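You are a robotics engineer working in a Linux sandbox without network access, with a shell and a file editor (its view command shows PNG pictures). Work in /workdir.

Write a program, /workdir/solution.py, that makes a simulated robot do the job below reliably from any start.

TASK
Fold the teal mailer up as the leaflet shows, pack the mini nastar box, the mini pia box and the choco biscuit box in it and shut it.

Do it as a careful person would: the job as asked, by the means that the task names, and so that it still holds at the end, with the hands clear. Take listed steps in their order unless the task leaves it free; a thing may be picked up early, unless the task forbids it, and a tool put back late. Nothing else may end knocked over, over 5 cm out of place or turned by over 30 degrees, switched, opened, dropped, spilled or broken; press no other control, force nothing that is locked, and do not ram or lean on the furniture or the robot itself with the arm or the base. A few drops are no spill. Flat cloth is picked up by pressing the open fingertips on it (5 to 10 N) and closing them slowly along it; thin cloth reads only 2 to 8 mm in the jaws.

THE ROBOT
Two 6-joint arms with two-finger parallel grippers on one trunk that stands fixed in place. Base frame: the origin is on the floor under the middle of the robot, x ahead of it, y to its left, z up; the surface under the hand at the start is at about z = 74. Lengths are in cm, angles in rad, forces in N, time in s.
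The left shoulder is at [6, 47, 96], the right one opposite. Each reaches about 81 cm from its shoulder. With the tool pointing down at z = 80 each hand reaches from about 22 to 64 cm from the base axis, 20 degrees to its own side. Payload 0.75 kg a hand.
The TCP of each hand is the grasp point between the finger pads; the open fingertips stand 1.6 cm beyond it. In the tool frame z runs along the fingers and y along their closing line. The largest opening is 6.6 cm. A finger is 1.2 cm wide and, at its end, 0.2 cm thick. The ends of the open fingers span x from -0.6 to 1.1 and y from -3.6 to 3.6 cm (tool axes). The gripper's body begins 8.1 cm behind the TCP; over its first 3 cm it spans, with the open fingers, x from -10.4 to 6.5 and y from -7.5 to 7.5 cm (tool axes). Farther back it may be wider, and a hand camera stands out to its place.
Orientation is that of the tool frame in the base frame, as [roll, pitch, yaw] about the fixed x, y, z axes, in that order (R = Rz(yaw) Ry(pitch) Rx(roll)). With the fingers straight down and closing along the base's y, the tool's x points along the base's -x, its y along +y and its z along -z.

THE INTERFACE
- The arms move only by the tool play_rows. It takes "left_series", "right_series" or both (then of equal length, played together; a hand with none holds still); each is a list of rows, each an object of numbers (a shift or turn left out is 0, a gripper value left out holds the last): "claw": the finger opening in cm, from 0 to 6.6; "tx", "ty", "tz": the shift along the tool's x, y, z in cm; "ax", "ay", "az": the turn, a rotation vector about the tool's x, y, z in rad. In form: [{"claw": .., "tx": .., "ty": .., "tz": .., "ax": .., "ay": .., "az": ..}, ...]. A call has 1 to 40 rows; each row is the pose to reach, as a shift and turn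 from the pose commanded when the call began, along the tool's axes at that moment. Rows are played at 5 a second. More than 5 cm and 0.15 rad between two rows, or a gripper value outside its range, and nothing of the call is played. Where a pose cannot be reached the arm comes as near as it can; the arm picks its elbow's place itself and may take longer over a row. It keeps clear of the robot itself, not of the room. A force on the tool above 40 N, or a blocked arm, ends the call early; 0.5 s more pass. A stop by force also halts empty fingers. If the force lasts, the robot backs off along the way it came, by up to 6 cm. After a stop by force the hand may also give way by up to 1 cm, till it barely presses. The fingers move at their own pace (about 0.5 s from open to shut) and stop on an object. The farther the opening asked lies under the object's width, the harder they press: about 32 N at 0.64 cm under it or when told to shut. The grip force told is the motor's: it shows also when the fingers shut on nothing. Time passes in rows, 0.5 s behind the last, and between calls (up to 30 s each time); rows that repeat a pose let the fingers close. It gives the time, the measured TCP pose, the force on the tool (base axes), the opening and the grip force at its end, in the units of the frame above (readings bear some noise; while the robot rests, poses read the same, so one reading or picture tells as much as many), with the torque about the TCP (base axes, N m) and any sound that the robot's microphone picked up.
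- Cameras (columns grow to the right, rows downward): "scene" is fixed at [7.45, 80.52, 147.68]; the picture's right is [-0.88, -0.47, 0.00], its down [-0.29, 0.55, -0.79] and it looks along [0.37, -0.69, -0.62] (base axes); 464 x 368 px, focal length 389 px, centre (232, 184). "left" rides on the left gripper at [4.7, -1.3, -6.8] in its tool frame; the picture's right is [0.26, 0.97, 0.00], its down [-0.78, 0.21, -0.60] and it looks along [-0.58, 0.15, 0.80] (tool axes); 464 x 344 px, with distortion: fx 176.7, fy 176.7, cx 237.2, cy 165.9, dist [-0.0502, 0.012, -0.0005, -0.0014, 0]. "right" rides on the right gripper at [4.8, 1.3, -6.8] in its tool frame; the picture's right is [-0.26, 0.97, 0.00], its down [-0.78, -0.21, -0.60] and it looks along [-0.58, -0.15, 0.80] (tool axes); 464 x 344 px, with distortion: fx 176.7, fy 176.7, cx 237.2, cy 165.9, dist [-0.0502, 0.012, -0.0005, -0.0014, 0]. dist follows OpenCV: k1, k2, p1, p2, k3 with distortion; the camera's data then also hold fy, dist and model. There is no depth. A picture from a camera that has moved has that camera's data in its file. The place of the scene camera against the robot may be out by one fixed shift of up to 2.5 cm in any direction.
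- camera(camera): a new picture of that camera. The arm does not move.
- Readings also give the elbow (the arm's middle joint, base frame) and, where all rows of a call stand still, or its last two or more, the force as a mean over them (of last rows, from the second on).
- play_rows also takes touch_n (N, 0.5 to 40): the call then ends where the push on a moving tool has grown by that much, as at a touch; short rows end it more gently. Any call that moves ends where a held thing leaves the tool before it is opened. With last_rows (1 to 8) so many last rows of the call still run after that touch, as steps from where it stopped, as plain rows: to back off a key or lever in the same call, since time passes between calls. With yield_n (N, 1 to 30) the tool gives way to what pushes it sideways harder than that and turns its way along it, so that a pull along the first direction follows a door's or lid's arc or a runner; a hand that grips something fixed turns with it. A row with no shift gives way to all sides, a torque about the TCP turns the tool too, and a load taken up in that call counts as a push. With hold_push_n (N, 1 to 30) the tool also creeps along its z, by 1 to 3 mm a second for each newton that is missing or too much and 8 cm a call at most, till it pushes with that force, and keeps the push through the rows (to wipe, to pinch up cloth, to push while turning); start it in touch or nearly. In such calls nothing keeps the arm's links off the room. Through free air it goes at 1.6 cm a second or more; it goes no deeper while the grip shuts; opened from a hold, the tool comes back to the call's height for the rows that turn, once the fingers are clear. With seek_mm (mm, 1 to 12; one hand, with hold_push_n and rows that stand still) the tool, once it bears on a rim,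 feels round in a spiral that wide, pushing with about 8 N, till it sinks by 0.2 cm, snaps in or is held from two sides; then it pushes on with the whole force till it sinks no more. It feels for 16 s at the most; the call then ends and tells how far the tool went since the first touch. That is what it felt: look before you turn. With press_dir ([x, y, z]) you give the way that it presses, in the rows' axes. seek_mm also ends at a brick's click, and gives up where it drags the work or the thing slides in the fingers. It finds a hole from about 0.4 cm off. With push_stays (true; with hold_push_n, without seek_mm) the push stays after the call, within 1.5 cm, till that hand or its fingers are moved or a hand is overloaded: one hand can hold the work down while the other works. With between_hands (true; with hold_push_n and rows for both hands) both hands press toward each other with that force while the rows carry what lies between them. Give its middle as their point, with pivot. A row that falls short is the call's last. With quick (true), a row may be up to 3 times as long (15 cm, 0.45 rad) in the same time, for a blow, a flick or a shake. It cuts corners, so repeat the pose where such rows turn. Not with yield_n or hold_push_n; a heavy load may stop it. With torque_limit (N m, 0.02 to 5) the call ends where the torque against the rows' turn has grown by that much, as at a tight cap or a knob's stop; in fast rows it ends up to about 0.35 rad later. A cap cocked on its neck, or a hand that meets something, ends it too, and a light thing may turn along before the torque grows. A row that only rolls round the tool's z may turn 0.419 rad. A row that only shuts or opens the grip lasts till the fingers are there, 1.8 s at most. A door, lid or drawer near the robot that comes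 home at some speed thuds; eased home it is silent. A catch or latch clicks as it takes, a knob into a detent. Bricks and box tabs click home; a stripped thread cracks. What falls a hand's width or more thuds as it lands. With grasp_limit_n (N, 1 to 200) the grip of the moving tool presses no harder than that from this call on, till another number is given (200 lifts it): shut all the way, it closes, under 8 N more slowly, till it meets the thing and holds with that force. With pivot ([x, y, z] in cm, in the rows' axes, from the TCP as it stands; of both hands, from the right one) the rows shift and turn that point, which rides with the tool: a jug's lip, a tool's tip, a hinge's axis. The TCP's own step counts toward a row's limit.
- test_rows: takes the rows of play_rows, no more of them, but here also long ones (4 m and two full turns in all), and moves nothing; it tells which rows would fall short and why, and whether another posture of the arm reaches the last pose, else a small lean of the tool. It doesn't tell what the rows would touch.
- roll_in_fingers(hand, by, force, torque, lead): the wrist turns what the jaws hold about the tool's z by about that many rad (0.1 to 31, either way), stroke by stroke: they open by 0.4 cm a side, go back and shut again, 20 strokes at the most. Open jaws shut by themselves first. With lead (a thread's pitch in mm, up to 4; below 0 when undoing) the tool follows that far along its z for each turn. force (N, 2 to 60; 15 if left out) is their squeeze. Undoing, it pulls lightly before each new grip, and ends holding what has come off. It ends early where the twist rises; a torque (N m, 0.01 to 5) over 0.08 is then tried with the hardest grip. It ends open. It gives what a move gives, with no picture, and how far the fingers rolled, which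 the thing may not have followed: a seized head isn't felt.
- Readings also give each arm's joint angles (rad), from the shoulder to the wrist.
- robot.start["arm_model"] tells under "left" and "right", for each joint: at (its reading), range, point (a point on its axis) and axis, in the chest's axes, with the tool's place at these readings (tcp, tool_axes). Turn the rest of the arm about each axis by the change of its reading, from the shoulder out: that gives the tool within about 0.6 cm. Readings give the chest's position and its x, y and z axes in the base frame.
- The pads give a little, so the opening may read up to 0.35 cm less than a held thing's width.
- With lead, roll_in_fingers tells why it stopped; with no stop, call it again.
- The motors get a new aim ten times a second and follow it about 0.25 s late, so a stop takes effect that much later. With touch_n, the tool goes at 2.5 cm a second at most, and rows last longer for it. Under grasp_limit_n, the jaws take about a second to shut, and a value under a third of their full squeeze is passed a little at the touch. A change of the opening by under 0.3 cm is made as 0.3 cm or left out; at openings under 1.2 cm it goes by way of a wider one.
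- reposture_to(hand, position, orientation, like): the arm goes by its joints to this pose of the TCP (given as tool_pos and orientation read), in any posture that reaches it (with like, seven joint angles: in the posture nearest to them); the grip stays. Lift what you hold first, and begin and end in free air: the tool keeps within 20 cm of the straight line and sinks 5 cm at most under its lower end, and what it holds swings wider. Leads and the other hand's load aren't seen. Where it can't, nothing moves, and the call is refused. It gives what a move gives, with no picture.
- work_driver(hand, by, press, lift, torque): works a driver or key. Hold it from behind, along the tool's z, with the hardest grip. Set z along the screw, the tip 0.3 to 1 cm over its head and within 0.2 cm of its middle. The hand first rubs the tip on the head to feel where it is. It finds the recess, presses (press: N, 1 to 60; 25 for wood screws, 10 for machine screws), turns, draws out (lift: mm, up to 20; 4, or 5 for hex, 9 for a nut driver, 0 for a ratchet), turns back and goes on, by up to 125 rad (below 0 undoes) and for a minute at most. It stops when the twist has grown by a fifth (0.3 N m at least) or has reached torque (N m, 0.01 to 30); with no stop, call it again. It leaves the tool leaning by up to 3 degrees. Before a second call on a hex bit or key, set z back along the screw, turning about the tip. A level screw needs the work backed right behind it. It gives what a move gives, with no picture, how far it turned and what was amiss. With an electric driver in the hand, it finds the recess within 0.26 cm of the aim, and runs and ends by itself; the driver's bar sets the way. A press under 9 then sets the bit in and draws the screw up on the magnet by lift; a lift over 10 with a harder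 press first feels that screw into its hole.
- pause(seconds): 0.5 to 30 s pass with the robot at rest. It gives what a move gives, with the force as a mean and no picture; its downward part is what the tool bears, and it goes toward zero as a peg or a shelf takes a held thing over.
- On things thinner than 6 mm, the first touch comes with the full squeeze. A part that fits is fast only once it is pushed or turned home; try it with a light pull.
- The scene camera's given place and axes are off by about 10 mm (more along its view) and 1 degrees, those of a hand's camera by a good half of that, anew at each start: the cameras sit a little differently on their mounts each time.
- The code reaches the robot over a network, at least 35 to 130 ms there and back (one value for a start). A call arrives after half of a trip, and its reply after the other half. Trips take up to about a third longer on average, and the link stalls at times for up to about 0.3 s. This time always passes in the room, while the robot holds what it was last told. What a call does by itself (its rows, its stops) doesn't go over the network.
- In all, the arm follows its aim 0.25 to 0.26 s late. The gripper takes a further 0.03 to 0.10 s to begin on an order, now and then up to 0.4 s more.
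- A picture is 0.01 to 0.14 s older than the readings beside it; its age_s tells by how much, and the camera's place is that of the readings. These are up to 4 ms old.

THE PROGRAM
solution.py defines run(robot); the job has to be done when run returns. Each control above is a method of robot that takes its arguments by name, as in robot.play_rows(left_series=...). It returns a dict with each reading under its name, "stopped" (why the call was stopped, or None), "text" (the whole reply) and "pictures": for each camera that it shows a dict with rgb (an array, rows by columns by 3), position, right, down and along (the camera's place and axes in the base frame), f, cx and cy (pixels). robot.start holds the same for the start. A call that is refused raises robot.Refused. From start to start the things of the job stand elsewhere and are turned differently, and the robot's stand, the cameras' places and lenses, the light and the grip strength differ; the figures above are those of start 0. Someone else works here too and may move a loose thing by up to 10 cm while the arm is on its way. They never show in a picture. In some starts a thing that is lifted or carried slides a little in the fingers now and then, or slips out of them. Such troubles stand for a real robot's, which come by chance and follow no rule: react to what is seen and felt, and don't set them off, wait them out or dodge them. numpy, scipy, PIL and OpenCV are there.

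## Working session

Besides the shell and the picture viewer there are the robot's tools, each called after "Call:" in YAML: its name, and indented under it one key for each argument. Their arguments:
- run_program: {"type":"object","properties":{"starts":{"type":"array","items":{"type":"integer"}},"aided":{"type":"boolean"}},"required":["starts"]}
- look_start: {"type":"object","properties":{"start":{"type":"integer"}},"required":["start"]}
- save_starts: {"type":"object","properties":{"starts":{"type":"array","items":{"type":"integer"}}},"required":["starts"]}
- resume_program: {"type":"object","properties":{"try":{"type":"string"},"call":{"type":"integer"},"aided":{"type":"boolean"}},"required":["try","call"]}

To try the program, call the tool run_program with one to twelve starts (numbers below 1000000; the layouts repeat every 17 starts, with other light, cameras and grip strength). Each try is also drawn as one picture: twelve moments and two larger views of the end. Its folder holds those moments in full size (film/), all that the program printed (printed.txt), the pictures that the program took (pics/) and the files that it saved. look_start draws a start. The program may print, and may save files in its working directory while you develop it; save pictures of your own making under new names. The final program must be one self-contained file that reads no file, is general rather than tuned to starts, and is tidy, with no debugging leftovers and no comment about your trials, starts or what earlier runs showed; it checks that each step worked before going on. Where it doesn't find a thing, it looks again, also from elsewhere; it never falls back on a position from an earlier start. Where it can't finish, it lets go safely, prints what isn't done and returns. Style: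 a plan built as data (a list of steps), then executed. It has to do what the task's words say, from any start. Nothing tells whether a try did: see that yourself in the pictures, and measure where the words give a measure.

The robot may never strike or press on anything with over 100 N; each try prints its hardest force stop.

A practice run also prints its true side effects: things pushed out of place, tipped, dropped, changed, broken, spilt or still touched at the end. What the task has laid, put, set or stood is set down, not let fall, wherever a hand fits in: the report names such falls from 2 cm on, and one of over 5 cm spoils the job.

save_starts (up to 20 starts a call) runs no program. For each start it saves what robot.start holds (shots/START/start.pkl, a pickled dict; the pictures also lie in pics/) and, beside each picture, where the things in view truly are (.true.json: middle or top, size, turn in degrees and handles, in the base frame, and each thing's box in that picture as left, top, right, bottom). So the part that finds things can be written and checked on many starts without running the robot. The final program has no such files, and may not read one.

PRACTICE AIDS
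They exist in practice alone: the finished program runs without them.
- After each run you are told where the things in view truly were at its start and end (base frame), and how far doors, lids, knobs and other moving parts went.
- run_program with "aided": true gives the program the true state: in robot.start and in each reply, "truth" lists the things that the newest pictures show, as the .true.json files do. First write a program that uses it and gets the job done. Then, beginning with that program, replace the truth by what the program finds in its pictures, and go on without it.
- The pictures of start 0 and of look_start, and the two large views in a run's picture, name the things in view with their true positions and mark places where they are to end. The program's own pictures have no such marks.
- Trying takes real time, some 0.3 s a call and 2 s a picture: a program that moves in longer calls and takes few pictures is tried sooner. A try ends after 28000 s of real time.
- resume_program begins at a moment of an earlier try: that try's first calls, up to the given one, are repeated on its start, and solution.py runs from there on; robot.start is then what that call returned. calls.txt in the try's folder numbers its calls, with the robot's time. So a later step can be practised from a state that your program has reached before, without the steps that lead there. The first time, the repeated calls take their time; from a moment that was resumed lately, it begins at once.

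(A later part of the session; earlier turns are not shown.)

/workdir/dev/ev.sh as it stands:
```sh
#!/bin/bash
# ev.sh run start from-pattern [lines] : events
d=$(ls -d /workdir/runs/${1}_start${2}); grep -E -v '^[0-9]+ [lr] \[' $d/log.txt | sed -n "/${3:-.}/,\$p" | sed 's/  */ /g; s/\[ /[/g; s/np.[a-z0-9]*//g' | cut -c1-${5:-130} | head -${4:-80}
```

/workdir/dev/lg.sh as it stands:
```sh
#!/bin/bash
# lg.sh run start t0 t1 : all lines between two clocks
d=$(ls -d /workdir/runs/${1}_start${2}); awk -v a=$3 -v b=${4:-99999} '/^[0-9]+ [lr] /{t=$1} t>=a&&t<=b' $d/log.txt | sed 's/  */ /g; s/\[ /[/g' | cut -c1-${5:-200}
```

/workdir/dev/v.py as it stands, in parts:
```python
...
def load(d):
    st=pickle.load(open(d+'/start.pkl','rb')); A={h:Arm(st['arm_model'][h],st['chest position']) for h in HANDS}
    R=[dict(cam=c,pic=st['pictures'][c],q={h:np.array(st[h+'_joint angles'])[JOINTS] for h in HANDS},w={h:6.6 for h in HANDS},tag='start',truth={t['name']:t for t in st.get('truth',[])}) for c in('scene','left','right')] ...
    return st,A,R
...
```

```bash
cd /workdir && cat src/job.py; cat dev/dev.py
```

```text
class Job(Folding, Handling):
    """Carries the plan out."""

    def __init__(self, robot):
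        dev.JOB = self  #DEV
        self.robot, self.rig = robot, Rig(robot)
        self.box = self.belief = self.bench = self.workplaces = self.holding = None
        self.locked, self.packed, self.extra = set(), [], 0
        self.outcome, self.otherwise = {}, []       # fold angles that a move should leave, and that it may leave

    # Looking

    def picture(self, camera):
        reply = self.robot.camera(camera=camera)
        dev.seen(camera, reply)  #DEV
        hand = camera if camera in HANDS else None
        return View(reply['pictures'][camera], hand, self.rig.arms.get(hand))

    def tour(self, frame, poses):
        """Pictures of both hands from these poses, and one of the scene camera."""
        views = []
        for hand in HANDS:
            for (u, v, w), *grip in poses:
                aim = frame.side_aim(hand, (SIDE[hand] * u, v, w), *grip, OPEN, centred=True)
                if self.rig.arms[hand].can(aim):
                    self.rig.swing(hand, aim)
                    views.append(self.picture(hand))
                else: dev.log('   skipped', hand, u, v, w)  #DEV
        return views + [self.picture('scene')]

    def survey(self):
        """Find the blank, the goods and the free table, and calibrate arms and cameras on the blank."""
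        views = [self.picture(camera) for camera in ('scene', *HANDS)]
        for hand in HANDS:
            self.retire(hand)
        views += self.tour(MIDDLE, SURVEY)
        evidence = np.mean([view.top_down(view.card, TABLE) for view in views if view.p[2] > TABLE + 20], axis=0)
        self.box = Mailer(*best_place(evidence, BLANK, range(-180, 180, 4), 32)[1:])
        self.belief = Belief(self.rig.arms, self.box)
        used = [self.belief.absorb(view) for view in views]
        dev.report(self, used)  #DEV
        if sum(used) < len(views) / 2:
            raise Trouble('the flat mailer was not found')
        for view in views:
            self.belief.place(view)
        self.bench = Bench(views, self.box)
        self.workplaces = self.choose_workplaces()
        dev.log('   workplace', *self.workplaces, self.bench.places)  #DEV

    def calibrate(self):
        """Look at the blank once more where it is to be folded, and feel its height with both hands."""
        before, views = self.box.pose.copy(), self.tour(self.box, CLOSE_SURVEY)
        used = [self.belief.absorb(view) for view in views]
        dev.report(self, used)  #DEV
        self.note_goods(GOODS, views)
        for hand in HANDS:
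            self.hold(hand, SIDE[hand] * 11, 0, 0, 9, 89, 0, 3)
            self.belief.touch(hand, CARD)
            self.leave(hand)
            self.park(hand)
        self.inspect('right')
        if np.hypot(*(self.box.pose - before)[:2]) > 2:
            raise Trouble('the blank has been moved')

    def outlooks(self, hand):
        """Pictures for finding the mailer: from where the hands are, then from above with both hands free."""
        yield from map(self.picture, (hand, 'scene', OTHER[hand]))
        self.recover()
        for hand in HANDS:
            self.retire(hand)
            yield self.picture(hand)
        yield self.picture('scene')
        for hand in HANDS:
            self.park(hand)
            yield self.picture(hand)

    def inspect(self, hand, earlier=None, shift=0.7):
        """See where the mailer lies now, and the angles of the folds that have been worked on since earlier."""
        box, belief = self.box, self.belief
        if dev.DRY: return self.note_locks()  #DEV
        moved = [name for name in HINGED if earlier and box.angles[name] != earlier[name] and name not in self.locked]
        belief.doubt(shift, 3 * shift)
        for name in HINGED:
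            raised = any(abs(box.angles[hinge]) > 4 for hinge in lineage(name))
            belief.loosen(name, 1 if name in self.locked else 3 if raised or name in moved else 0.3)
        views = []
        for view in self.outlooks(hand):
            views.append(view)
            if belief.absorb(view, moved, 0.6) or belief.search(view, moved) or belief.absorb(view, moved):
                break
            dev.log('   no fit', view.hand, belief.debug)  #DEV
        else:
            raise Trouble('the mailer was not found again')
        if moved:
            view = views[0] if len(views) <= 3 else views[-1]
            belief.place(view)
            belief.scan(view, moved, [earlier, *self.otherwise])
            belief.absorb(view)
        self.note_locks()
        dev.report(self)  #DEV

    def note_locks(self):
        """A side wall that stays rolled has locked with its ears; both of them hold the long walls upright."""
        angles = self.box.angles
        for side in HANDS:
            if angles[side + ' outer'] > 78 and angles[side + ' top'] + angles[side + ' inner'] > 158:
                self.locked |= {f'{side} {part}' for part in ('outer', 'top', 'inner', 'front ear', 'back ear')}
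        if all(map(self.is_locked, HANDS)):
            self.locked |= {'front', 'back'}
        angles.update(dict.fromkeys(self.locked, 90))

    # Working

    def park(self, hand):
        """Bring a hand beside the mailer, from where its camera sees all of it."""
        (u, v, w), *grip = PARK
        frame = self.box if self.bench and (self.lies_square(5) or not self.is_flat()) else MIDDLE
        aim = frame.side_aim(hand, (SIDE[hand] * u, v, w), *grip, OPEN, centred=True)
        if self.rig.arms[hand].can(aim):
            self.rig.swing(hand, aim)
        else:
            self.retire(hand)

    def retire(self, hand):
        (u, v, w), *grip = SURVEY[-1]
        self.rig.swing(hand, MIDDLE.side_aim(hand, (SIDE[hand] * u, v, w), *grip, OPEN, centred=True))

    def change_hold(self, wanted):
        """Have the named hand hold the mailer in the named way, or neither."""
        if wanted == self.holding:
            return
        if self.holding:
            hand, self.holding = self.holding[0], None
            self.let_go(hand)
            self.park(hand)
            self.inspect(hand)
        if wanted:
            self.holding = hand, way, *values = wanted
            before = self.box.pose.copy()
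            getattr(self, way)(hand, *values)
            self.inspect(OTHER[hand])
            if not self.holding or np.hypot(*(self.box.pose - before)[:2]) > 2.5:
                raise Trouble('the mailer has got away from the holding hand')

    def recover(self):
        """After a move that broke off: let go, draw both hands back and park them."""
        holder, self.holding = self.holding and self.holding[0], None
        for hand in sorted(HANDS, key=lambda hand: hand == holder):
            arm = self.rig.arms[hand]
            for move in (lambda: self.rig.go(hand, arm.aim.but(claw=max(arm.width + 1, 3), push=(0, 0, 0)), grasp_limit_n=200),
                         lambda: self.leave(hand, back=6, up=1),
                         lambda: self.leave(hand, up=max(0, TABLE + 14 - arm.aim.p[2])),
                         lambda: self.park(hand)):
                try:
                    move()
                except Trouble as trouble:
                    print(f'While drawing back, {trouble}.')

    def reached(self, goal):
        if isinstance(goal, list):
            return any(map(self.reached, goal))
        if isinstance(goal, dict):
            return all(low <= self.box.angles[name] <= high for name, (low, high) in goal.items())
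        return getattr(self, goal[0])(*goal[1:])

    def attempt(self, step):
        """Make the step's move and look at what has come of it. Returns whether the move ran through."""
        move, *values = step.move
        dev.log('-', step.hand, *step.move, self.extra or '')  #DEV
        self.outcome, self.otherwise, earlier, ran = {}, [], None, True
        try:
            self.change_hold(step.hold and (OTHER[step.hand], *step.hold))
            if step.hand is None:
                getattr(self, move)(*values)
                return True
            earlier = dict(self.box.angles)
            getattr(self, move)(step.hand, *values)
            self.park(step.hand)
        except Trouble as trouble:
            print(f'In the move {move}, {trouble}.')
            dev.log('   RECOVER', trouble)  #DEV
            if isinstance(trouble, Cramped) and step.hand:
                self.workplace[0] += 0.8
            self.recover()
            ran = False
        if self.bench:
            self.box.angles.update(self.outcome)
            self.inspect(step.hand or 'right', earlier, 0.7 if ran else 1.5)
        return ran

    def work_through(self, steps):
        """Go on from the last step whose goal is reached, until that is the last of them."""
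        tries, ran = Counter(), {}
        while True:
            done = [i for i, step in enumerate(steps) if (self.reached(step.goal) if step.goal else ran.get(i))]
            index = max(done, default=-1) + 1
            if index == len(steps):
                return
            if tries[index] == TRIES:
                raise Trouble(f'it did not work in {TRIES} tries')
            self.extra = min(tries[index], 3)
            if steps[index].hand and not self.lies_square(3 - 0.6 * self.extra) and all(map(self.drag_spots, HANDS)):
                self.attempt(DRAG)
            tries[index] += 1
            ran[index] = self.attempt(steps[index])


def run(robot):
    job = Job(robot)
    for index, (task, steps) in enumerate(PLAN):
        if dev.skip(job, task): continue  #DEV
        try:
            job.work_through(steps)
        except Trouble as trouble:
            print(f'Could not {task}: {trouble}. Not done:', '; '.join(task for task, _ in PLAN[index:]))
            dev.log('TROUBLE', trouble)  #DEV
            job.recover()
            break
        except Exception: dev.save(); raise  #DEV
    else:
        print('The mailer is folded, packed and shut.')
    dev.finish(job)  #DEV
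"""dev hooks: logging, truth, clearance, checkpoints"""
import pickle,sys,os,numpy as np,cv2
sys.path.insert(0,'/workdir/dev'); import shape
from scipy.spatial import cKDTree
np.set_printoptions(precision=2,suppress=True,linewidth=200)
DEC=0; M=None; JOB=None; DRY=False; LOGF=None; TRUTH={}; REC=[]; SNAP=[]; QUIET=False; IGNORE=()
LEAF=None; STEP=''
def leafgap(C,L):
    x,y,a=L; u=np.array([np.cos(np.radians(a)),np.sin(np.radians(a))]); v=np.array([-u[1],u[0]]); P=C[:,:2]-[x,y]; U,V,Z=P@u,P@v+9.65,C[:,2]-74
    d=np.c_[np.abs(U)-21,(.505*Z-V)*.893,Z-26.5]; return np.where((d>0).any(1),np.linalg.norm(np.maximum(d,0),axis=1),d.max(1)).min()
def log(*a):
    global LOGF,STEP
    if a[0]=='-': STEP=' '.join(map(str,a[1:4]))
    if LOGF is None: LOGF=open('log.txt','w')
    print(*a,file=LOGF,flush=True)
def start(robot):
    TRUTH.update({t['name']:t for t in robot.start.get('truth',[])})
    if 'arm_model' in robot.start: pickle.dump(robot.start,open('start.pkl','wb')); return robot.start
    r=dict(robot.pause(seconds=.5)); r['arm_model']=pickle.load(open('/workdir/shots/5/start.pkl','rb'))['arm_model']; return r
def before(rig):
    if DRY: rig.robot.dry(rig)
def loc(p): return JOB.box.local(p) if getattr(JOB,'box',None) else p
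def moved(rig,h):
    a=rig.arms[h]; r=rig.reply; R=JOB.box.R if getattr(JOB,'box',None) else np.eye(3)
    f=lambda v:' '.join('%.1f'%x for x in v)
    if not QUIET or r['stopped']: log(f"{r['clock']:.0f} {h[0]} [{f(loc(a.aim.p))}] e",' '.join('%.2f'%x for x in (a.tip(a.q)[0]-a.aim.p)@R),'F',' '.join('%.0f'%x for x in np.array(r.get(h+'_mean force',r[h+'_force']))@R),'w',a.width,'STOP '+str(r['stopped'])[:90] if r['stopped'] else '')
    extra=[l[:260] for l in r['text'].split('\n') if l.strip() and not l.startswith(('left_','right_','chest','clock','left joints','right joints','stops so'))]
    if extra: log('   ',extra)
def panel_points(box):
    out={}
    for n,(_,_,_,o) in M.PANELS.items():
        if n not in _PP:
            o=np.array(o,np.float32); lo,hi=o.min(0),o.max(0)
            G=np.stack(np.meshgrid(np.arange(lo[0],hi[0]+.01,.4),np.arange(lo[1],hi[1]+.01,.4)),-1).reshape(-1,2)
            G=G[[cv2.pointPolygonTest(o,(float(x),float(y)),False)>=0 for x,y in G]]; _PP[n]=np.c_[G,np.full(len(G),.15)]
        out[n]=box.world(M.folded(n,_PP[n],box.angles))
    return out
_PP={}; CLOUD=[]
NF=2*len(shape.FING)
def check(rig,h,track):
    if not DRY and not os.environ.get('CHECK'): return
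    o=rig.arms[M.OTHER[h]]; CO=shape.armcloud(o,o.q_aim,o.aim.claw); a=rig.arms[h]; box=getattr(JOB,'box',None); worst={}
    PP=panel_points(box) if box else {}
    for k in sorted({*range(0,len(track),2),len(track)-1}):
        q,aim=track[k]; C=shape.armcloud(a,q,aim.claw); ang=getattr(aim,'angles',None)
        if box and getattr(JOB,'bench',None): CLOUD.append((STEP,h,sys._getframe(3).f_code.co_name,box.local(C[::2])))
        if ang: 
            keep=dict(box.angles); box.angles.update(ang); PP=panel_points(box); box.angles=keep
        g={'hands':shape.gap(CO,C)-1,'stand':shape.standgap(C)-.5,'table':C[NF:,2].min()-74,'j5':q[4]*3,'j3':q[2]*2,'j6':(3.05-abs(q[5]))*20}
        if LEAF is not None: g['leaf']=leafgap(C,LEAF)-1.5
        T=cKDTree(C[NF:]); Fi=cKDTree(C[:NF][np.tile(shape.FING[:,2]<-3,2)]); TO=cKDTree(CO[np.r_[np.tile(shape.FING[:,2]<-2,2),np.ones(len(CO)-NF,bool)]])
        for n,P in PP.items():
            g['body-'+n]=T.query(P,distance_upper_bound=3)[0].min(); g['fing-'+n]=Fi.query(P,distance_upper_bound=3)[0].min()+.6
            if ang: g['other-'+n]=TO.query(P,distance_upper_bound=3)[0].min()+(.4 if n!='front' else 1)
        for n,v in g.items():
            if v<worst.get(n,(float(os.environ.get('TH',.55)),))[0]: worst[n]=(v,k)
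    if worst: log('   CLOSE',h[0],loc(track[-1][1].p).round(1),len(track),' '.join(f'{n}:{v:.1f}@{k}' for n,(v,k) in worst.items()))
def snap(tag=''):
    if not DRY or not os.environ.get('SNAP'): return
    b=JOB.box; items=[(M.folded(n,np.c_[np.array(o),np.full(len(o),.15)],b.angles),(0,150,150),True) for n,(_,_,_,o) in M.PANELS.items()]
    for h,c in (('left',(200,0,0)),('right',(0,0,200))):
        a=JOB.rig.arms[h]; items.append((b.local(shape.armcloud(a,a.q_aim,a.aim.claw)),c,False))
    cv2.imwrite(f'/tmp/dry/{tag}.png',shape.views(items)[...,::-1])
NAMES={'front':'front wall','back':'back wall','lid':'lid','flap':'tuck flap'}
for _h in ('left','right'):
    NAMES.update({f'{_h} {a}':f'{_h} {b}' for a,b in (('front ear','front ear'),('back ear','back ear'),('wing','lid wing'),('outer','outer wall'),('top','wall top'),('inner','inner wall'))})
def true_angles(tr): return {n:tr['teal mailer '+t]['now'] for n,t in NAMES.items() if 'teal mailer '+t in tr}
def true_pose(tr):
    if 'teal mailer' not in tr: return None
    t=tr['teal mailer']; p=np.array([*t['centre'][:2],t['yaw']],float); A=[np.array([0,0.])];B=[p[:2]]; ang=true_angles(TRUTH)
    for n,v in NAMES.items():
        if 'teal mailer '+v in tr and (n.endswith('outer') or n in('front','back') or (n.endswith(('top','inner')) and abs(ang.get(n.split()[0]+' outer',9))<1)): A.append(M.PANELS[n][1]);B.append(tr['teal mailer '+v]['pivot'][:2])
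    A=np.array(A)@[1,1j];B=np.array(B)@[1,1j]; a=A-A.mean(); z=(B-B.mean())@a.conj()+150*np.exp(1j*np.radians(p[2])); z/=abs(z); c=B.mean()-z*A.mean()
    return np.array([c.real,c.imag,np.degrees(np.angle(z))])
def short(n): return ''.join(w[0] for w in n.split()) if ' ' in n else n
def seen(cam,reply,tag='',show=False):
    global LAST
    LAST=tr={t['name']:t for t in reply.get('truth',[])}; TRUTH.update(tr); rig=JOB.rig
    REC.append(dict(cam=cam,pic=reply['pictures'][cam],q={h:a.q for h,a in rig.arms.items()},w={h:a.width for h,a in rig.arms.items()},truth=tr,tag=tag or sys._getframe(2).f_code.co_name,before=(JOB.belief.state,JOB.belief.P.copy()) if getattr(JOB,'belief',None) else None,earlier=sys._getframe(2).f_locals.get('earlier'),locked=set(getattr(JOB,'locked',())),clock=rig.reply['clock'],box=(JOB.box.pose.copy(),dict(JOB.box.angles)) if getattr(JOB,'box',None) else None))
    if tr and show:
        t=tr.get('teal mailer')
        log('  peek',cam[0],tag,' '.join(f'{short(n)}={v:.{DEC}f}' for n,v in sorted(true_angles(tr).items()) if abs(v)>.9),true_pose(tr).round(1) if t else '','tilt %d'%t['tilt'] if t and t['tilt'] else '')
    return tr
def peek(cam,tag):
    snap(f'{JOB.rig.reply["clock"]:04.0f}_{tag}')
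    if (PEEK is True or PEEK and tag in PEEK) and not DRY: seen(cam,JOB.robot.camera(camera=cam),tag,True)
def report(job,used=None):
    if DRY: return
    if used is not None: log('   used',''.join('01'[bool(u)] for u in used),job.box.pose,round(job.box.z,2))
    REC[-1]['after']=(job.belief.state,job.belief.P.copy())
    if not LAST: return
    ta=true_angles(LAST); p=true_pose(LAST); g=job.belief.debug; bad={n:v for n,v in ta.items() if abs(v-job.box.angles[n])>3.5 and n not in job.locked}
    log('  see %.2f'%g.get('share',0),g.get('n'),' '.join(f'{short(n)}={v:.0f}' for n,v in job.box.angles.items() if abs(v)>2.5 and n not in job.locked),job.box.pose.round(1),'' if p is None else (job.box.pose-p).round(1),*[f'!{short(n)}={v:.0f}' for n,v in bad.items()])
    if FIX: job.box.angles.update({n:v for n,v in bad.items() if abs(v-job.box.angles[n])>6})
def good(job,name,place):
    t=LAST.get(name); log('   good',name[:9],place,'fill %.2f'%getattr(job.bench,'fill',0),*([t['centre'],t['yaw'],t['tilt']] if t else []))
PRY=False; RESUME=UNTIL=None; STOP=False; PEEK=False; FIX=False; LAST={}
def skip(job,task):
    global RESUME,STOP
    if STOP: return True
    if RESUME:
        if task!=RESUME[1]: return True
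        restore(RESUME[0],RESUME[2] if len(RESUME)>2 else task); RESUME=None
        if DRY: job.robot.dry(job.rig)
    checkpoint(task); STOP=task==UNTIL
def finish(job): checkpoint('end'); save()
def checkpoint(name):
    st={k:v for k,v in JOB.__dict__.items() if k not in('rig','robot')}
    class Pk(pickle.Pickler):
        def reducer_override(s,o): return (_cls,(o.__name__,)) if isinstance(o,type) and getattr(M,o.__name__,None) is o and o.__name__ in('Arm','Aim','Mailer','Belief','Bench') else NotImplemented
    with open(f'cp_{name.replace(" ","_")}.pkl','wb') as f: Pk(f).dump((st,JOB.rig.arms,TRUTH))
    log('==',name,'at',JOB.rig.reply['clock'])
def _cls(n): return getattr(M,n)
def restore(run,name):
    st,JOB.rig.arms,T=pickle.load(open(f'/workdir/runs/{run}/cp_{name.replace(" ","_")}.pkl','rb')); JOB.__dict__.update(st); TRUTH.update(T)
def save(): pickle.dump(REC,open('rec.pkl','wb'))

def dry_lock(job):
    for side in ('left','right'):
        if job.box.angles[side+' outer']>78 and job.box.angles[side+' top']+job.box.angles[side+' inner']>158:
            parts={f'{side} {part}': 90 for part in ('outer','top','inner','front ear','back ear')}; job.box.angles.update(parts); job.locked|=set(parts)
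```

```bash
cd /workdir && ls runs | tail -12; cat dev/e2.sh; dev/e2.sh 070 81 'pack the choco' 150 'xxxx' 170
```

```text
066_start62
067_start62
068_start62
069_start62
070_start56
070_start62
070_start75
070_start76
070_start77
070_start78
070_start80
070_start81
#!/bin/bash
# e2.sh run start from lines drop-regex
/workdir/dev/ev.sh $1 $2 "$3" ${4:-60} 400 | sed -E "s/ (${5:-[lr][fb]e|[lr][ito]})=-?[0-9]+//g; s/ peek / /" | cut -c1-${6:-130}
== pack the choco biscuit box at 1218.1
- None pack choco biscuit box 
 good choco bis [56.16 -37.85 59.81] fill 0.75 [56.0, -37.7, 74.8] -121.0 0
 places None None [56.16 -37.85 59.81]
 carry right [56.16 -37.85 59.81] 0 (array([36.24, -3.7 , -90.3 ]), 4.55) 180
 good choco bis [56.11 -37.82 59.93] fill 0.74 [56.0, -37.7, 74.8] -121.0 0
 places None None [56.11 -37.82 59.93]
 width 4.64
 ['stopped in row 16 (right hand): the held thing left the tool; the commanded pose is now the measured one']
 RECOVER the load has slipped
 see 0.76 327 lid=-37 [36.2 -3.7 -90.3] [0.1 -0. -0.2]
- None pack choco biscuit box 1
 good choco bis None fill 0.74 [37.7, -27.6, 74.8] -95.0 0
 see 0.80 318 lid=-37 [36.2 -3.7 -90.4] [0.1 -0. -0.2]
 good choco bis [37.93 -27.54 85.6 ] fill 0.80 [37.7, -27.6, 74.8] -95.0 0
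 places None None [37.93 -27.54 85.6 ]
 good choco bis [37.96 -27.56 85.63] fill 0.80 [37.7, -27.6, 74.8] -95.0 0
 places None None [37.96 -27.56 85.63]
 carry right [37.96 -27.56 85.63] 0 (array([36.22, -3.73, -90.39]), 4.55) 180
 good choco bis [37.94 -27.55 85.71] fill 0.80 [37.7, -27.6, 74.8] -95.0 0
 places None None [37.94 -27.55 85.71]
 width 4.67
 good choco bis [36.39 -3.89 88.66] fill 0.81 [36.4, -3.9, 78.3] -91.0 0
 see 0.79 320 lid=-37 [36.2 -3.7 -90.3] [0.1 0. -0.2]
== fold the tuck flap at 1338.4
- right crease_flap 140 
 see 0.83 320 lid=-37 [36.3 -3.9 -90.1] [0.1 0. 0. ]
 see 0.83 316 lid=-38 flap=82 rw=-8 [36.4 -4. -89.9] [0.1 -0. 0.1]
== fold the right wing in at 1379.3
- right crease_tab wing 158 
 see 0.80 320 lid=-39 flap=81 rw=107 [36.1 -4. -90.6] [0. 0.1 0.4] !rw=96
== fold the left wing in at 1405.6
- left crease_tab wing 158 
 see 0.71 328 lid=-39 flap=81 rw=106 [36.2 -4. -90.8] [0.1 0. 0.2] !rw=96
 see 0.77 315 lid=-39 flap=81 rw=104 [36.2 -4.1 -90.9] [0.1 -0. 0.1] !rw=96
 see 0.74 320 lid=-38 flap=81 lw=107 rw=101 [36.2 -4.1 -90.6] [0.1 -0. 0.2] !rw=95
== shut the lid at 1456.6
- right tip_lid 58 
 see 0.78 328 lid=-39 flap=81 lw=106 rw=101 [36.2 -4. -91. ] [0.1 0.1 -0. ] !lw=96 !rw=95
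 see 0.76 324 lid=-39 flap=81 lw=104 rw=101 [36.2 -3.9 -90.8] [0.1 0.2 0.1] !lw=96
 see 1.00 274 lid=7 flap=78 lw=104 rw=103 [34.3 -4.1 -100.3] [0.1 0.1 -0.2] !lw=96 !rw=95
- right tip_lid 58 1
 no fit right {'n': 157, 'clear': (89), 'found': (30), 'rms': (0.7836659072906595), 'wobble': array([0.02, -0.01, -0. , -0. , -0. , -0. ]), 'chi': (4.71663472567535), 'sh
 see 1.03 299 lid=5 flap=79 lw=104 rw=103 [31.9 -2.9 -117.4] [0.1 0.1 0.5] !lw=97 !rw=95
- None drag 2
 see 0.92 340 lid=5 flap=78 lw=103 rw=101 [32.1 -2.8 -119. ] [0. -0.1 -0.1] !lw=96 !rw=95
 RECOVER the hands cannot slide the mailer
 see 1.20 42 lid=5 flap=78 lw=103 rw=101 [32.1 -2.6 -118.8] [0. 0. 0.2] !lw=96 !rw=95
- right tip_lid 58 2
 see 1.17 41 lid=5 flap=78 lw=103 rw=101 [32.1 -2.5 -118.7] [0. 0.1 0.2] !lw=96 !rw=95
 see 0.63 19 lid=26 flap=78 lw=103 rw=101 [31.1 -1.7 -126.6] [0.3 0.3 0.2] !lid=6 !lw=98 !rw=95
- right tuck 
 see 0.58 315 lid=29 flap=80 lw=104 rw=101 [31.1 -1.8 -126.9] [-0. -0.1 0.1] !lid=5 !lw=96 !rw=95
 lean 0.3
 see 0.80 238 lid=91 flap=88 lw=104 rw=101 [31.4 -1.8 -127.1] [-0.2 0.4 0.2] !lw=96 !rw=95
== end at 1613.3
```

```bash
cd /workdir && for d in runs/070_* runs/061_* runs/059_*; do echo "# $d"; awk '/== shut the lid/{f=1} f' $d/log.txt | grep -E '^(-|  see)' | sed -E 's/ ([lr][w])=-?[0-9]+//g; s/ !(lw|rw)=[0-9]+//g' | cut -c1-110 | awk '/^-/{printf "%s\n",$0; next} {print}' | grep -B1 -E '^-' | grep -v '^--' ; done 2>/dev/null | head -120
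```

```text
# runs/070_start56
- right tip_lid 58 
  see 0.88 319 lid=21 flap=78 [ 38.3  -0.1 -90.7] [1.2 0.  0.2]
- right tuck 
# runs/070_start62
- right tip_lid 58 
  see 0.91 320 lid=25 flap=79 [ 36.9  -1.2 -87.9] [ 0.1  0.5 -0.1]
- right tuck 
# runs/070_start75
- right tip_lid 58 
  see 0.90 281 flap=79 [ 35.8  -1.7 -99.9] [-0.2  0.1  0. ]
- None drag 1
  see 0.73 317 lid=-4 flap=77 [ 37.4  -0.9 -89.8] [-0.3  0.2 -0. ]
- right tip_lid 58 1
  see 0.92 289 lid=7 flap=76 [ 35.3  -1.  -99.9] [-0.2  0.3  0.1]
- right tip_lid 58 2
  see 0.82 323 lid=25 flap=77 [  35.3   -1.  -100.3] [-0.2  0.2 -0.2]
- right tuck 
  see 0.85 237 lid=69 flap=115 [  35.8   -0.7 -100.1] [-0.2  0.3 -0. ]
- right press_lid 
# runs/070_start76
- right tip_lid 58 
  see 0.83 315 lid=25 flap=81 [ 37.1  -1.2 -88.7] [0.2 0.7 0.2]
- right tuck 
# runs/070_start77
- right tip_lid 58 
  see 0.83 322 lid=21 flap=81 [ 37.1  -0.9 -89.8] [0.5 0.4 0.2]
- right tuck 
# runs/070_start78
- right tip_lid 58 
  see 0.85 294 lid=17 flap=78 [ 37.9  -1.6 -97.8] [ 0.2  0.4 -0.8]
- right tuck 
# runs/070_start80
- right tip_lid 58 
  see 0.97 309 lid=25 flap=79 [ 37.   -2.  -87.9] [-0.3 -0.  -0.9]
- right tuck 
  see 0.89 266 lid=86 flap=90 [ 37.6  -2.1 -86.7] [-0.3  0.1 -0.5]
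- right press_lid 
  see 0.88 263 lid=87 flap=89 [ 37.7  -2.1 -86.9] [-0.4  0.1 -0.7]
- right press_lid 1
  see 0.87 261 lid=87 flap=89 [ 37.7  -2.  -87. ] [-0.4  0.1 -1. ]
- right press_lid 2
# runs/070_start81
- right tip_lid 58 
  see 1.00 274 lid=7 flap=78 [  34.3   -4.1 -100.3] [ 0.1  0.1 -0.2]
- right tip_lid 58 1
  see 1.03 299 lid=5 flap=79 [  31.9   -2.9 -117.4] [0.1 0.1 0.5]
- None drag 2
  see 1.20 42 lid=5 flap=78 [  32.1   -2.6 -118.8] [0.  0.  0.2]
- right tip_lid 58 2
  see 0.63 19 lid=26 flap=78 [  31.1   -1.7 -126.6] [0.3 0.3 0.2] !lid=6
- right tuck 
# runs/061_start55
- right tip_lid 58 
  see 0.89 273 flap=81 [  35.5   -0.7 -102.8] [-0.2  0.   0.1]
- None drag 1
  see 0.84 311 lid=-4 flap=78 [ 37.2  -0.8 -90.7] [-0.3  0.   0.2]
- right tip_lid 58 1
  see 0.53 110 lid=21 flap=78 [  25.7    2.5 -109.1] [-8.9  3.1 -1.3] !lid=-4
- right tuck 
# runs/061_start56
# runs/061_start57
- right tip_lid 58 
  see 1.02 268 lid=-4 flap=78 [  34.2   -1.9 -100.8] [-0.2 -0.1  0.3]
- None drag 1
  see 0.79 315 lid=-5 flap=77 [ 37.3  -0.7 -90.7] [-0.2 -0.   0.1]
- right tip_lid 58 1
  see 0.57 111 lid=25 flap=77 [  25.9    2.2 -107.8] [-8.8  2.6 -1.8] !lid=-4
- right tuck 
  see 0.96 282 lid=85 flap=89 [ 35.4   1.7 -99.1] [-0.1 -0.   0.1] !lid=91
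- right press_lid 
# runs/061_start59
- right tip_lid 58 
  see 0.87 303 lid=24 flap=80 [ 36.5  -1.1 -87. ] [0.  0.6 0.1]
- right tuck 
# runs/061_start62
# runs/061_start75
# runs/059_start52
- right tip_lid 58 
  see 0.89 318 lid=23 flap=79 [ 37.5  -1.9 -92.5] [ 0.4  0.2 -0.4]
- right tuck 
# runs/059_start58
- right tip_lid 58 
  see 0.89 323 lid=22 flap=79 [ 37.6  -1.5 -90.5] [-0.2  0.1 -0.3]
- right tuck 
# runs/059_start61
- right tip_lid 58 
  see 0.99 318 lid=17 flap=79 [ 37.7  -1.6 -97.3] [ 0.2  0.5 -0.1]
- right tuck 
# runs/059_start64
- right tip_lid 58 
  see 0.88 328 lid=20 flap=78 [ 36.   -2.7 -90.5] [ 0.   0.1 -0.2]
- right tuck 
# runs/059_start65
- right tip_lid 58 
  see 0.91 305 lid=22 flap=79 [ 37.   -0.9 -90.7] [-0.1  0.  -0.7]
- right tuck 
# runs/059_start66
- right tip_lid 58 
  see 0.78 321 lid=21 flap=78 [ 37.5  -0.3 -90.6] [ 0.3 -0.3 -2.7]
- right tuck 
# runs/059_start67
- right tip_lid 58 
  see 0.80 322 lid=22 flap=80 [ 36.2  -1.5 -87.3] [ 0.2  0.1 -0.4]
- right tuck 
# runs/059_start70
- right tip_lid 58 
  see 0.78 256 flap=80 [ 32.8  -2.2 -99.4] [ 0.2  0.4 -0.7] !lid=-2
- None drag 1
  see 0.82 325 flap=79 [ 34.9  -2.4 -87.4] [-0.   0.3  0.6]
- right tip_lid 58 1
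  see 0.94 304 lid=26 flap=78 [ 34.8  -2.4 -88.2] [0.  0.2 0.6]
- right tuck 
```

```bash
cd /workdir && dev/lg.sh 070 81 1456 1520 120; ls runs/070_start81 runs/070_start81/film | head -50
```

```text
1457 l [-21.0 -3.0 15.0] e 0.07 -0.02 0.10 F 2 6 -3 w 6.61 
 see 0.74 320 lid=-38 flap=81 lw=107 rw=101 [36.2 -4.1 -90.6] [0.1 -0. 0.2] !rw=95
== shut the lid at 1456.6
- right tip_lid 58 
1460 r [8.4 -1.6 5.7] e -0.08 0.28 -0.00 F 2 -1 -0 w 0.87 
1461 r [8.4 -1.6 5.7] e -0.21 0.27 -0.01 F -2 1 -0 w 3.97 
1462 r [8.4 -4.1 12.0] e 0.05 -0.02 0.19 F -5 3 -3 w 3.97 
1470 r [21.0 -3.0 15.0] e -0.32 -0.09 0.39 F -1 5 -4 w 6.58 
 see 0.78 328 lid=-39 flap=81 lw=106 rw=101 [36.2 -4. -91. ] [0.1 0.1 -0. ] !lw=96 !rw=95
1473 l [-10.7 -1.2 13.7] e -0.19 0.13 -0.27 F -4 -5 2 w 4.49 
1475 l [-8.1 -1.2 9.2] e -0.08 0.08 -0.01 F -4 -5 4 w 4.49 
1478 l [-8.1 -1.2 8.2] e 0.27 -0.19 -0.29 F 0 -1 22 w 4.49 
 see 0.76 324 lid=-39 flap=81 lw=104 rw=101 [36.2 -3.9 -90.8] [0.1 0.2 0.1] !lw=96
1480 r [10.8 11.7 11.4] e 0.06 -0.07 -0.16 F 2 -7 4 w 0.0 
1482 r [4.2 10.1 9.7] e -0.18 0.15 -0.08 F 3 -7 3 w 0.0 
1487 r [4.2 1.0 10.6] e 0.48 0.54 -0.07 F -3 8 -3 w 0.0 
1494 r [4.2 4.2 12.8] e 0.05 0.15 0.00 F 3 -7 2 w 0.0 
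1496 r [10.3 6.1 15.7] e 0.13 0.10 -0.08 F -3 8 -4 w 0.0 
1498 r [21.0 -3.0 15.0] e 0.03 -0.09 0.22 F -2 5 -3 w 6.61 
 see 1.00 274 lid=7 flap=78 lw=104 rw=103 [34.3 -4.1 -100.3] [0.1 0.1 -0.2] !lw=96 !rw=95
- right tip_lid 58 1
1499 r [10.5 8.6 14.9] e 0.08 0.04 -0.05 F 4 -5 2 w 0.0 
1501 r [4.2 6.5 12.7] e -0.12 0.09 -0.10 F 4 -4 3 w 0.0 
1504 r [4.2 0.7 10.3] e 0.30 -0.05 -0.50 F -4 6 -4 w 0.0 
1512 r [4.2 4.0 12.8] e -0.01 -0.22 0.01 F 3 -6 2 w 0.0 
1513 r [10.2 5.8 15.8] e -0.02 -0.23 -0.15 F -4 5 -3 w 0.0 
1515 r [21.0 -3.0 15.0] e -0.17 -0.19 0.26 F -2 5 -2 w 6.58 
 no fit right {'n': 157, 'clear': np.int64(89), 'found': np.int64(30), 'rms': np.float64(0.7836659072906595), 'wobble': 
 see 1.03 299 lid=5 flap=79 lw=104 rw=103 [31.9 -2.9 -117.4] [0.1 0.1 0.5] !lw=97 !rw=95
- None drag 2
1519 l [-7.7 -0.4 8.2] e 0.78 -0.24 -0.21 F 2 -1 0 w 4.49 
1520 l [-11.6 -2.3 12.7] e -0.00 0.08 0.01 F 1 6 -5 w 4.49 
runs/070_start81:
calls.txt
cp_bring_the_box_within_easy_reach.pkl
cp_end.pkl
cp_find_the_things.pkl
cp_fold_the_left_back_ear_in.pkl
cp_fold_the_left_front_ear_in.pkl
cp_fold_the_left_wing_in.pkl
cp_fold_the_right_back_ear_in.pkl
cp_fold_the_right_front_ear_in.pkl
cp_fold_the_right_wing_in.pkl
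cp_fold_the_tuck_flap.pkl
cp_keep_the_room_free.pkl
cp_lay_the_blank_square_and_measure_it.pkl
cp_make_room.pkl
cp_pack_the_choco_biscuit_box.pkl
cp_pack_the_mini_nastar_box.pkl
cp_pack_the_mini_pia_box.pkl
cp_raise_the_front_wall.pkl
cp_roll_the_left_side_wall_over_the_ears.pkl
cp_roll_the_right_side_wall_over_the_ears.pkl
cp_shut_the_lid.pkl
cp_stand_the_back_wall_up.pkl
cp_stand_the_front_wall_up.pkl
film
film.png
log.txt
pics
printed.txt
rec.pkl
solution.py
start.pkl

runs/070_start81/film:
00_0s.png
01_55s.png
02_110s.png
03_157s.png
04_255s.png
05_387s.png
06_601s.png
07_787s.png
08_975s.png
09_1138s.png
10_1400s.png
11_1613s.png
```

```bash
cd /workdir && python3 - <<'E'
import pickle,glob
for d in sorted(glob.glob('runs/070_*')):
    R=pickle.load(open(d+'/rec.pkl','rb'))
    out={}
    for r in R:
        for n in ('mini nastar box','mini pia box','choco biscuit box'):
            t=r['truth'].get(n)
            if t:
                k=(t['centre'][2],tuple(t['size']))
                o=out.setdefault(n,[])
                if not o or o[-1][1]!=k: o.append((round(r['clock']),k))
    print(d[-7:])
    for n,o in out.items(): print('  ',n[:10],' '.join(f'{c}:{z}' for c,(z,s) in o),{s for c,(z,s) in o})
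E
```

```text
start56
   mini nasta 0:74.8 1156:75.1 {(11.0, 5.0, 1.6)}
   mini pia b 0:74.8 1230:76.6 {(10.5, 5.2, 1.6)}
   choco bisc 0:74.8 1303:78.2 {(10.0, 4.8, 1.6)}
start62
   mini nasta 0:74.8 1078:75.1 {(11.0, 5.0, 1.6)}
   mini pia b 0:74.8 1154:76.7 {(10.5, 5.2, 1.6)}
   choco bisc 0:74.8 1227:78.3 {(10.0, 4.8, 1.6)}
start75
   mini nasta 0:74.8 1144:75.1 1414:75.2 1444:75.1 1492:75.2 1528:75.1 {(11.0, 5.0, 1.6)}
   mini pia b 0:74.8 1190:76.7 1414:76.8 1444:76.7 1492:76.8 1528:76.7 1570:76.6 {(10.5, 5.2, 1.6)}
   choco bisc 0:74.8 1266:78.3 1414:78.4 1444:78.3 1492:78.4 1528:78.3 1570:78.2 {(10.0, 4.8, 1.6)}
start76
   mini nasta 0:74.8 1224:75.1 {(11.0, 5.0, 1.6)}
   mini pia b 0:74.8 1300:76.7 {(10.5, 5.2, 1.6)}
   choco bisc 0:74.8 1373:78.3 {(10.0, 4.8, 1.6)}
start77
   mini nasta 0:74.8 1137:75.1 {(11.0, 5.0, 1.6)}
   mini pia b 0:74.8 1214:76.7 {(10.5, 5.2, 1.6)}
   choco bisc 0:74.8 1295:78.3 {(10.0, 4.8, 1.6)}
start78
   mini nasta 0:74.8 1027:75.1 {(11.0, 5.0, 1.6)}
   mini pia b 0:74.8 1105:76.7 {(10.5, 5.2, 1.6)}
   choco bisc 0:74.8 1181:78.3 {(10.0, 4.8, 1.6)}
start80
   mini nasta 0:74.8 224:74.7 1099:75.0 {(11.0, 5.0, 1.6)}
   mini pia b 0:74.8 1186:76.6 1257:76.5 1406:76.6 1434:76.5 {(10.5, 5.2, 1.6)}
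   choco bisc 0:74.8 1257:78.1 1406:78.2 1434:78.1 {(10.0, 4.8, 1.6)}
start81
   mini nasta 0:74.8 1138:75.1 1478:75.2 1515:75.1 {(11.0, 5.0, 1.6)}
   mini pia b 0:74.8 1212:76.7 1478:76.8 1515:76.7 {(10.5, 5.2, 1.6)}
   choco bisc 0:74.8 1332:78.3 1478:78.4 1515:78.3 {(10.0, 4.8, 1.6)}
```

```bash
cd /workdir && dev/lg.sh 070 80 170 228 130; echo; dev/lg.sh 070 80 1150 1187 130; dev/lg.sh 070 80 1225 1258 130; cat runs/070_start80/printed.txt | tail
```

```text
170 r [32.0 11.1 3.8] e -0.08 -0.02 0.14 F -3 5 -4 w 4.94 
170 r [32.0 11.1 3.7] e -0.07 -0.04 0.16 F -1 -1 2 w 4.94 
172 r [32.0 11.1 3.5] e -0.03 -0.13 -0.12 F -1 -1 3 w 4.94 
173 r [32.0 11.1 3.2] e -0.05 -0.09 -0.12 F -2 1 3 w 4.94 
174 r [32.0 11.1 3.0] e -0.05 -0.08 -0.06 F -1 -0 2 w 4.94 
175 r [32.0 11.1 2.7] e -0.07 -0.04 -0.03 F -1 -0 4 w 4.94 
176 r [32.0 11.1 2.5] e -0.06 -0.06 -0.03 F -2 -0 2 w 4.94 
177 r [32.0 11.1 2.2] e -0.05 -0.09 -0.02 F -2 -0 3 w 4.94 
178 r [32.0 11.1 2.0] e -0.04 -0.11 -0.02 F 0 -0 4 w 4.94 
179 r [32.0 11.1 1.7] e -0.04 -0.10 -0.02 F -1 -0 3 w 4.94 
180 r [32.0 11.1 1.5] e -0.05 -0.08 0.00 F -0 0 2 w 4.94 
181 r [32.0 11.1 1.2] e -0.07 -0.05 -0.05 F -0 2 3 w 4.94 
182 r [32.0 11.1 1.0] e -0.02 -0.14 -0.04 F -1 0 3 w 4.94 
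184 r [32.0 11.1 1.0] e 0.02 -0.23 -0.06 F 1 -1 3 w 5.55 
185 r [32.0 11.1 2.3] e -0.08 -0.27 -0.00 F -1 -2 -6 w 5.55 
186 r [32.0 11.1 2.3] e -0.01 -0.20 0.11 F 0 -0 -4 w 4.35 
188 r [32.0 11.1 2.3] e -0.06 -0.23 0.11 F 0 -1 -4 w 5.55 
189 r [32.0 11.1 10.3] e -0.06 0.03 0.14 F -1 -1 -4 w 5.55 
190 r [32.0 11.1 10.3] e -0.02 0.13 0.30 F -0 -1 -4 w 6.59 
196 r [32.0 11.1 11.8] e -0.10 -0.04 0.21 F -3 5 -1 w 6.59 
 good mini pia [32.14 -38.12 0.29] fill 0.90 [32.9, -37.9, 74.8] -179.0 0
 places [22.47 33.11 77.88] [32.14 -38.12 0.29] [57.93 -28.13 90.01]
203 r [30.0 10.8 22.3] e 0.06 -0.04 0.03 F 0 1 -4 w 6.59 
204 r [30.0 10.8 22.3] e 0.07 -0.05 0.03 F 0 1 -4 w 6.59 
209 l [-37.5 -7.0 9.6] e 0.21 -0.01 -0.21 F 1 1 2 w 6.59 
 good mini nast [22.69 33.1 77.2 ] fill 1.00 [22.8, 33.2, 74.8] 78.0 0
 places [22.69 33.1 77.2 ] [32.14 -38.12 0.29] [57.93 -28.13 90.01]
211 l [-37.5 -6.8 8.2] e 0.09 -0.03 -0.02 F 2 1 3 w 3.0 
213 l [-37.5 -6.8 2.2] e 0.06 -0.07 0.11 F 1 1 3 w 3.0 
214 l [-37.5 -6.8 1.9] e 0.02 -0.06 0.02 F 1 1 3 w 3.0 
215 l [-37.5 -6.8 1.7] e 0.00 -0.09 -0.03 F 1 -0 3 w 3.0 
216 l [-37.5 -6.8 1.4] e 0.04 -0.05 0.07 F 1 -0 4 w 3.0 
217 l [-37.5 -6.8 1.2] e 0.05 -0.04 0.30 F -1 -4 26 w 3.02 
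219 l [-38.1 -1.8 1.2] e 0.41 -0.16 0.17 F -1 -13 27 w 3.0 
221 l [-38.1 -1.8 7.2] e 0.09 0.01 0.03 F 0 -1 -4 w 3.0 
224 l [-38.1 -1.8 11.8] e 0.05 -0.06 0.09 F -2 1 -4 w 6.59 
 good mini nast [27.5 32.78 77.69] fill 0.83 [27.6, 32.8, 74.7] 78.0 0
 places [27.5 32.78 77.69] [32.14 -38.12 0.29] [57.93 -28.13 90.01]
 carry left [27.5 32.78 77.69] 0 (array([28., 34., 0.]), 0.95) 180
225 l [-37.7 -2.0 8.3] e -0.05 0.05 -0.07 F -0 2 3 w 6.59 
227 l [-37.7 -2.0 3.3] e 0.08 -0.01 -0.15 F 0 2 4 w 6.59 
228 l [-37.8 -2.0 3.5] e -0.05 -0.20 -0.06 F 4 3 -4 w 6.59 

1150 r [-0.3 -0.4 8.7] e 0.42 0.27 -0.41 F 1 -1 1 w 4.96 
1151 r [-0.3 -0.4 8.4] e 0.43 0.27 -0.42 F -1 1 2 w 4.96 
1152 r [-0.3 -0.4 8.2] e 0.45 0.25 -0.44 F 4 -2 2 w 4.96 
1153 r [-0.3 -0.4 7.9] e 0.43 0.26 -0.36 F 1 0 2 w 4.96 
1154 r [-0.3 -0.4 7.7] e 0.41 0.28 -0.39 F 0 0 3 w 4.96 
1155 r [-0.3 -0.4 7.4] e 0.40 0.29 -0.41 F 1 -0 2 w 4.96 
1156 r [-0.3 -0.4 7.2] e 0.35 0.32 -0.25 F -1 1 2 w 4.96 
1157 r [-0.3 -0.4 6.9] e 0.37 0.31 -0.20 F -0 1 2 w 4.96 
1158 r [-0.3 -0.4 6.7] e 0.39 0.29 -0.20 F -0 1 3 w 4.96 
1159 r [-0.3 -0.4 6.4] e 0.46 0.24 -0.45 F 2 -0 2 w 4.96 
1160 r [-0.3 -0.4 6.2] e 0.40 0.28 -0.31 F -1 1 2 w 4.96 
1161 r [-0.3 -0.4 5.9] e 0.41 0.27 -0.34 F 0 0 3 w 4.96 
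1162 r [-0.3 -0.4 5.7] e 0.42 0.26 -0.47 F -1 1 2 w 4.96 
1163 r [-0.3 -0.4 5.4] e 0.36 0.31 -0.39 F 0 -0 2 w 4.96 
1164 r [-0.3 -0.4 5.2] e 0.34 0.32 -0.33 F 0 -0 3 w 4.96 
1165 r [-0.3 -0.4 4.9] e 0.43 0.26 -0.39 F -0 0 3 w 4.96 
1166 r [-0.3 -0.4 4.7] e 0.39 0.29 -0.31 F 0 1 1 w 4.96 
1167 r [-0.3 -0.4 4.4] e 0.46 0.23 -0.39 F 0 -1 2 w 4.96 
1168 r [-0.3 -0.4 4.2] e 0.45 0.24 -0.33 F -1 -0 2 w 4.96 
1169 r [-0.3 -0.4 3.9] e 0.46 0.23 -0.47 F -1 -0 2 w 4.96 
1170 r [-0.3 -0.4 3.7] e 0.44 0.25 -0.38 F 0 -0 2 w 4.96 
1171 r [-0.3 -0.4 3.4] e 0.45 0.24 -0.35 F -1 1 2 w 4.96 
1172 r [-0.3 -0.4 3.3] e 0.46 0.23 -0.39 F -0 -1 2 w 4.96 
1173 r [-0.3 -0.4 3.3] e 0.54 0.22 -0.38 F 5 -4 3 w 5.53 
1174 r [-0.3 -0.4 4.6] e 0.45 0.21 -0.65 F -1 1 -4 w 5.55 
1176 r [-0.3 -0.4 4.6] e 0.43 0.17 -0.65 F -2 2 -4 w 4.39 
1178 r [-0.3 -0.4 4.6] e 0.39 0.20 -0.66 F -3 2 -4 w 5.59 
1179 r [-0.3 -0.4 10.3] e 0.40 0.20 -0.68 F -0 2 -5 w 5.59 
1180 r [-0.3 -0.4 10.3] e 0.32 0.32 -0.27 F 1 -0 -3 w 6.57 
1186 r [2.5 -1.0 12.0] e 0.32 0.13 -0.47 F -7 7 -2 w 6.57 
 good mini pia [36.94 -2.13 91.45] fill 0.89 [37.4, -1.9, 76.6] 93.0 0
1225 r [-0.1 0.0 9.9] e 0.05 0.03 -0.32 F 2 -2 2 w 4.67 
1226 r [-0.1 0.0 9.6] e 0.11 -0.01 -0.34 F 5 -2 1 w 4.67 
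1227 r [-0.1 0.0 9.4] e 0.06 0.02 -0.31 F 3 -1 2 w 4.67 
1228 r [-0.1 0.0 9.1] e -0.06 0.11 -0.22 F -0 -0 3 w 4.67 
1229 r [-0.1 0.0 8.9] e -0.04 0.10 -0.23 F -1 0 3 w 4.67 
1230 r [-0.1 0.0 8.6] e 0.01 0.06 -0.23 F -1 1 2 w 4.67 
1231 r [-0.1 0.0 8.4] e 0.02 0.05 -0.26 F -0 0 2 w 4.67 
1232 r [-0.1 0.0 8.1] e 0.01 0.05 -0.23 F -0 1 2 w 4.67 
1234 r [-0.1 0.0 7.9] e 0.05 0.02 -0.29 F -2 1 2 w 4.67 
1234 r [-0.1 0.0 7.6] e 0.03 0.04 -0.15 F -0 1 2 w 4.67 
1236 r [-0.1 0.0 7.4] e 0.02 0.05 -0.18 F -0 -1 3 w 4.67 
1236 r [-0.1 0.0 7.1] e 0.00 0.06 -0.17 F -1 0 3 w 4.67 
1238 r [-0.1 0.0 6.9] e 0.00 0.06 -0.14 F -0 1 3 w 4.67 
1239 r [-0.1 0.0 6.6] e -0.02 0.08 -0.17 F -1 1 3 w 4.67 
1240 r [-0.1 0.0 6.4] e 0.08 0.00 -0.28 F -0 -1 2 w 4.67 
1241 r [-0.1 0.0 6.1] e 0.03 0.04 -0.20 F -0 1 2 w 4.67 
1242 r [-0.1 0.0 5.9] e 0.00 0.06 -0.11 F -1 0 3 w 4.67 
1243 r [-0.1 0.0 5.6] e 0.14 -0.04 -0.36 F -1 1 1 w 4.67 
1244 r [-0.1 0.0 5.4] e 0.15 -0.06 -0.22 F -1 1 3 w 4.67 
1245 r [-0.1 0.0 5.1] e 0.10 -0.02 -0.17 F -0 0 2 w 4.67 
1246 r [-0.1 0.0 4.9] e 0.08 -0.01 -0.13 F -1 0 3 w 4.67 
1247 r [-0.1 0.0 4.7] e 0.12 -0.03 -0.26 F -0 1 2 w 4.67 
1248 r [-0.1 0.0 4.7] e 0.16 -0.06 -0.26 F 2 -1 2 w 5.26 
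1249 r [-0.1 0.0 6.0] e 0.24 -0.12 -0.60 F -1 1 -4 w 5.26 
1251 r [-0.1 0.0 6.0] e 0.19 -0.03 -0.35 F -3 2 -4 w 4.39 
1253 r [-0.1 0.0 6.0] e 0.21 0.00 -0.35 F -5 4 -3 w 5.28 
1254 r [-0.1 0.0 10.3] e 0.19 -0.03 -0.51 F -4 4 -4 w 5.28 
1255 r [-0.1 0.0 10.3] e 0.13 0.02 -0.34 F -3 2 -3 w 6.57 
1257 r [2.5 -1.0 12.0] e 0.11 0.22 -0.30 F -8 7 -2 w 6.57 
 good choco bis [37.15 -1.99 92.27] fill 0.81 [37.6, -1.8, 78.1] -87.0 0
The mailer is folded, packed and shut.
```

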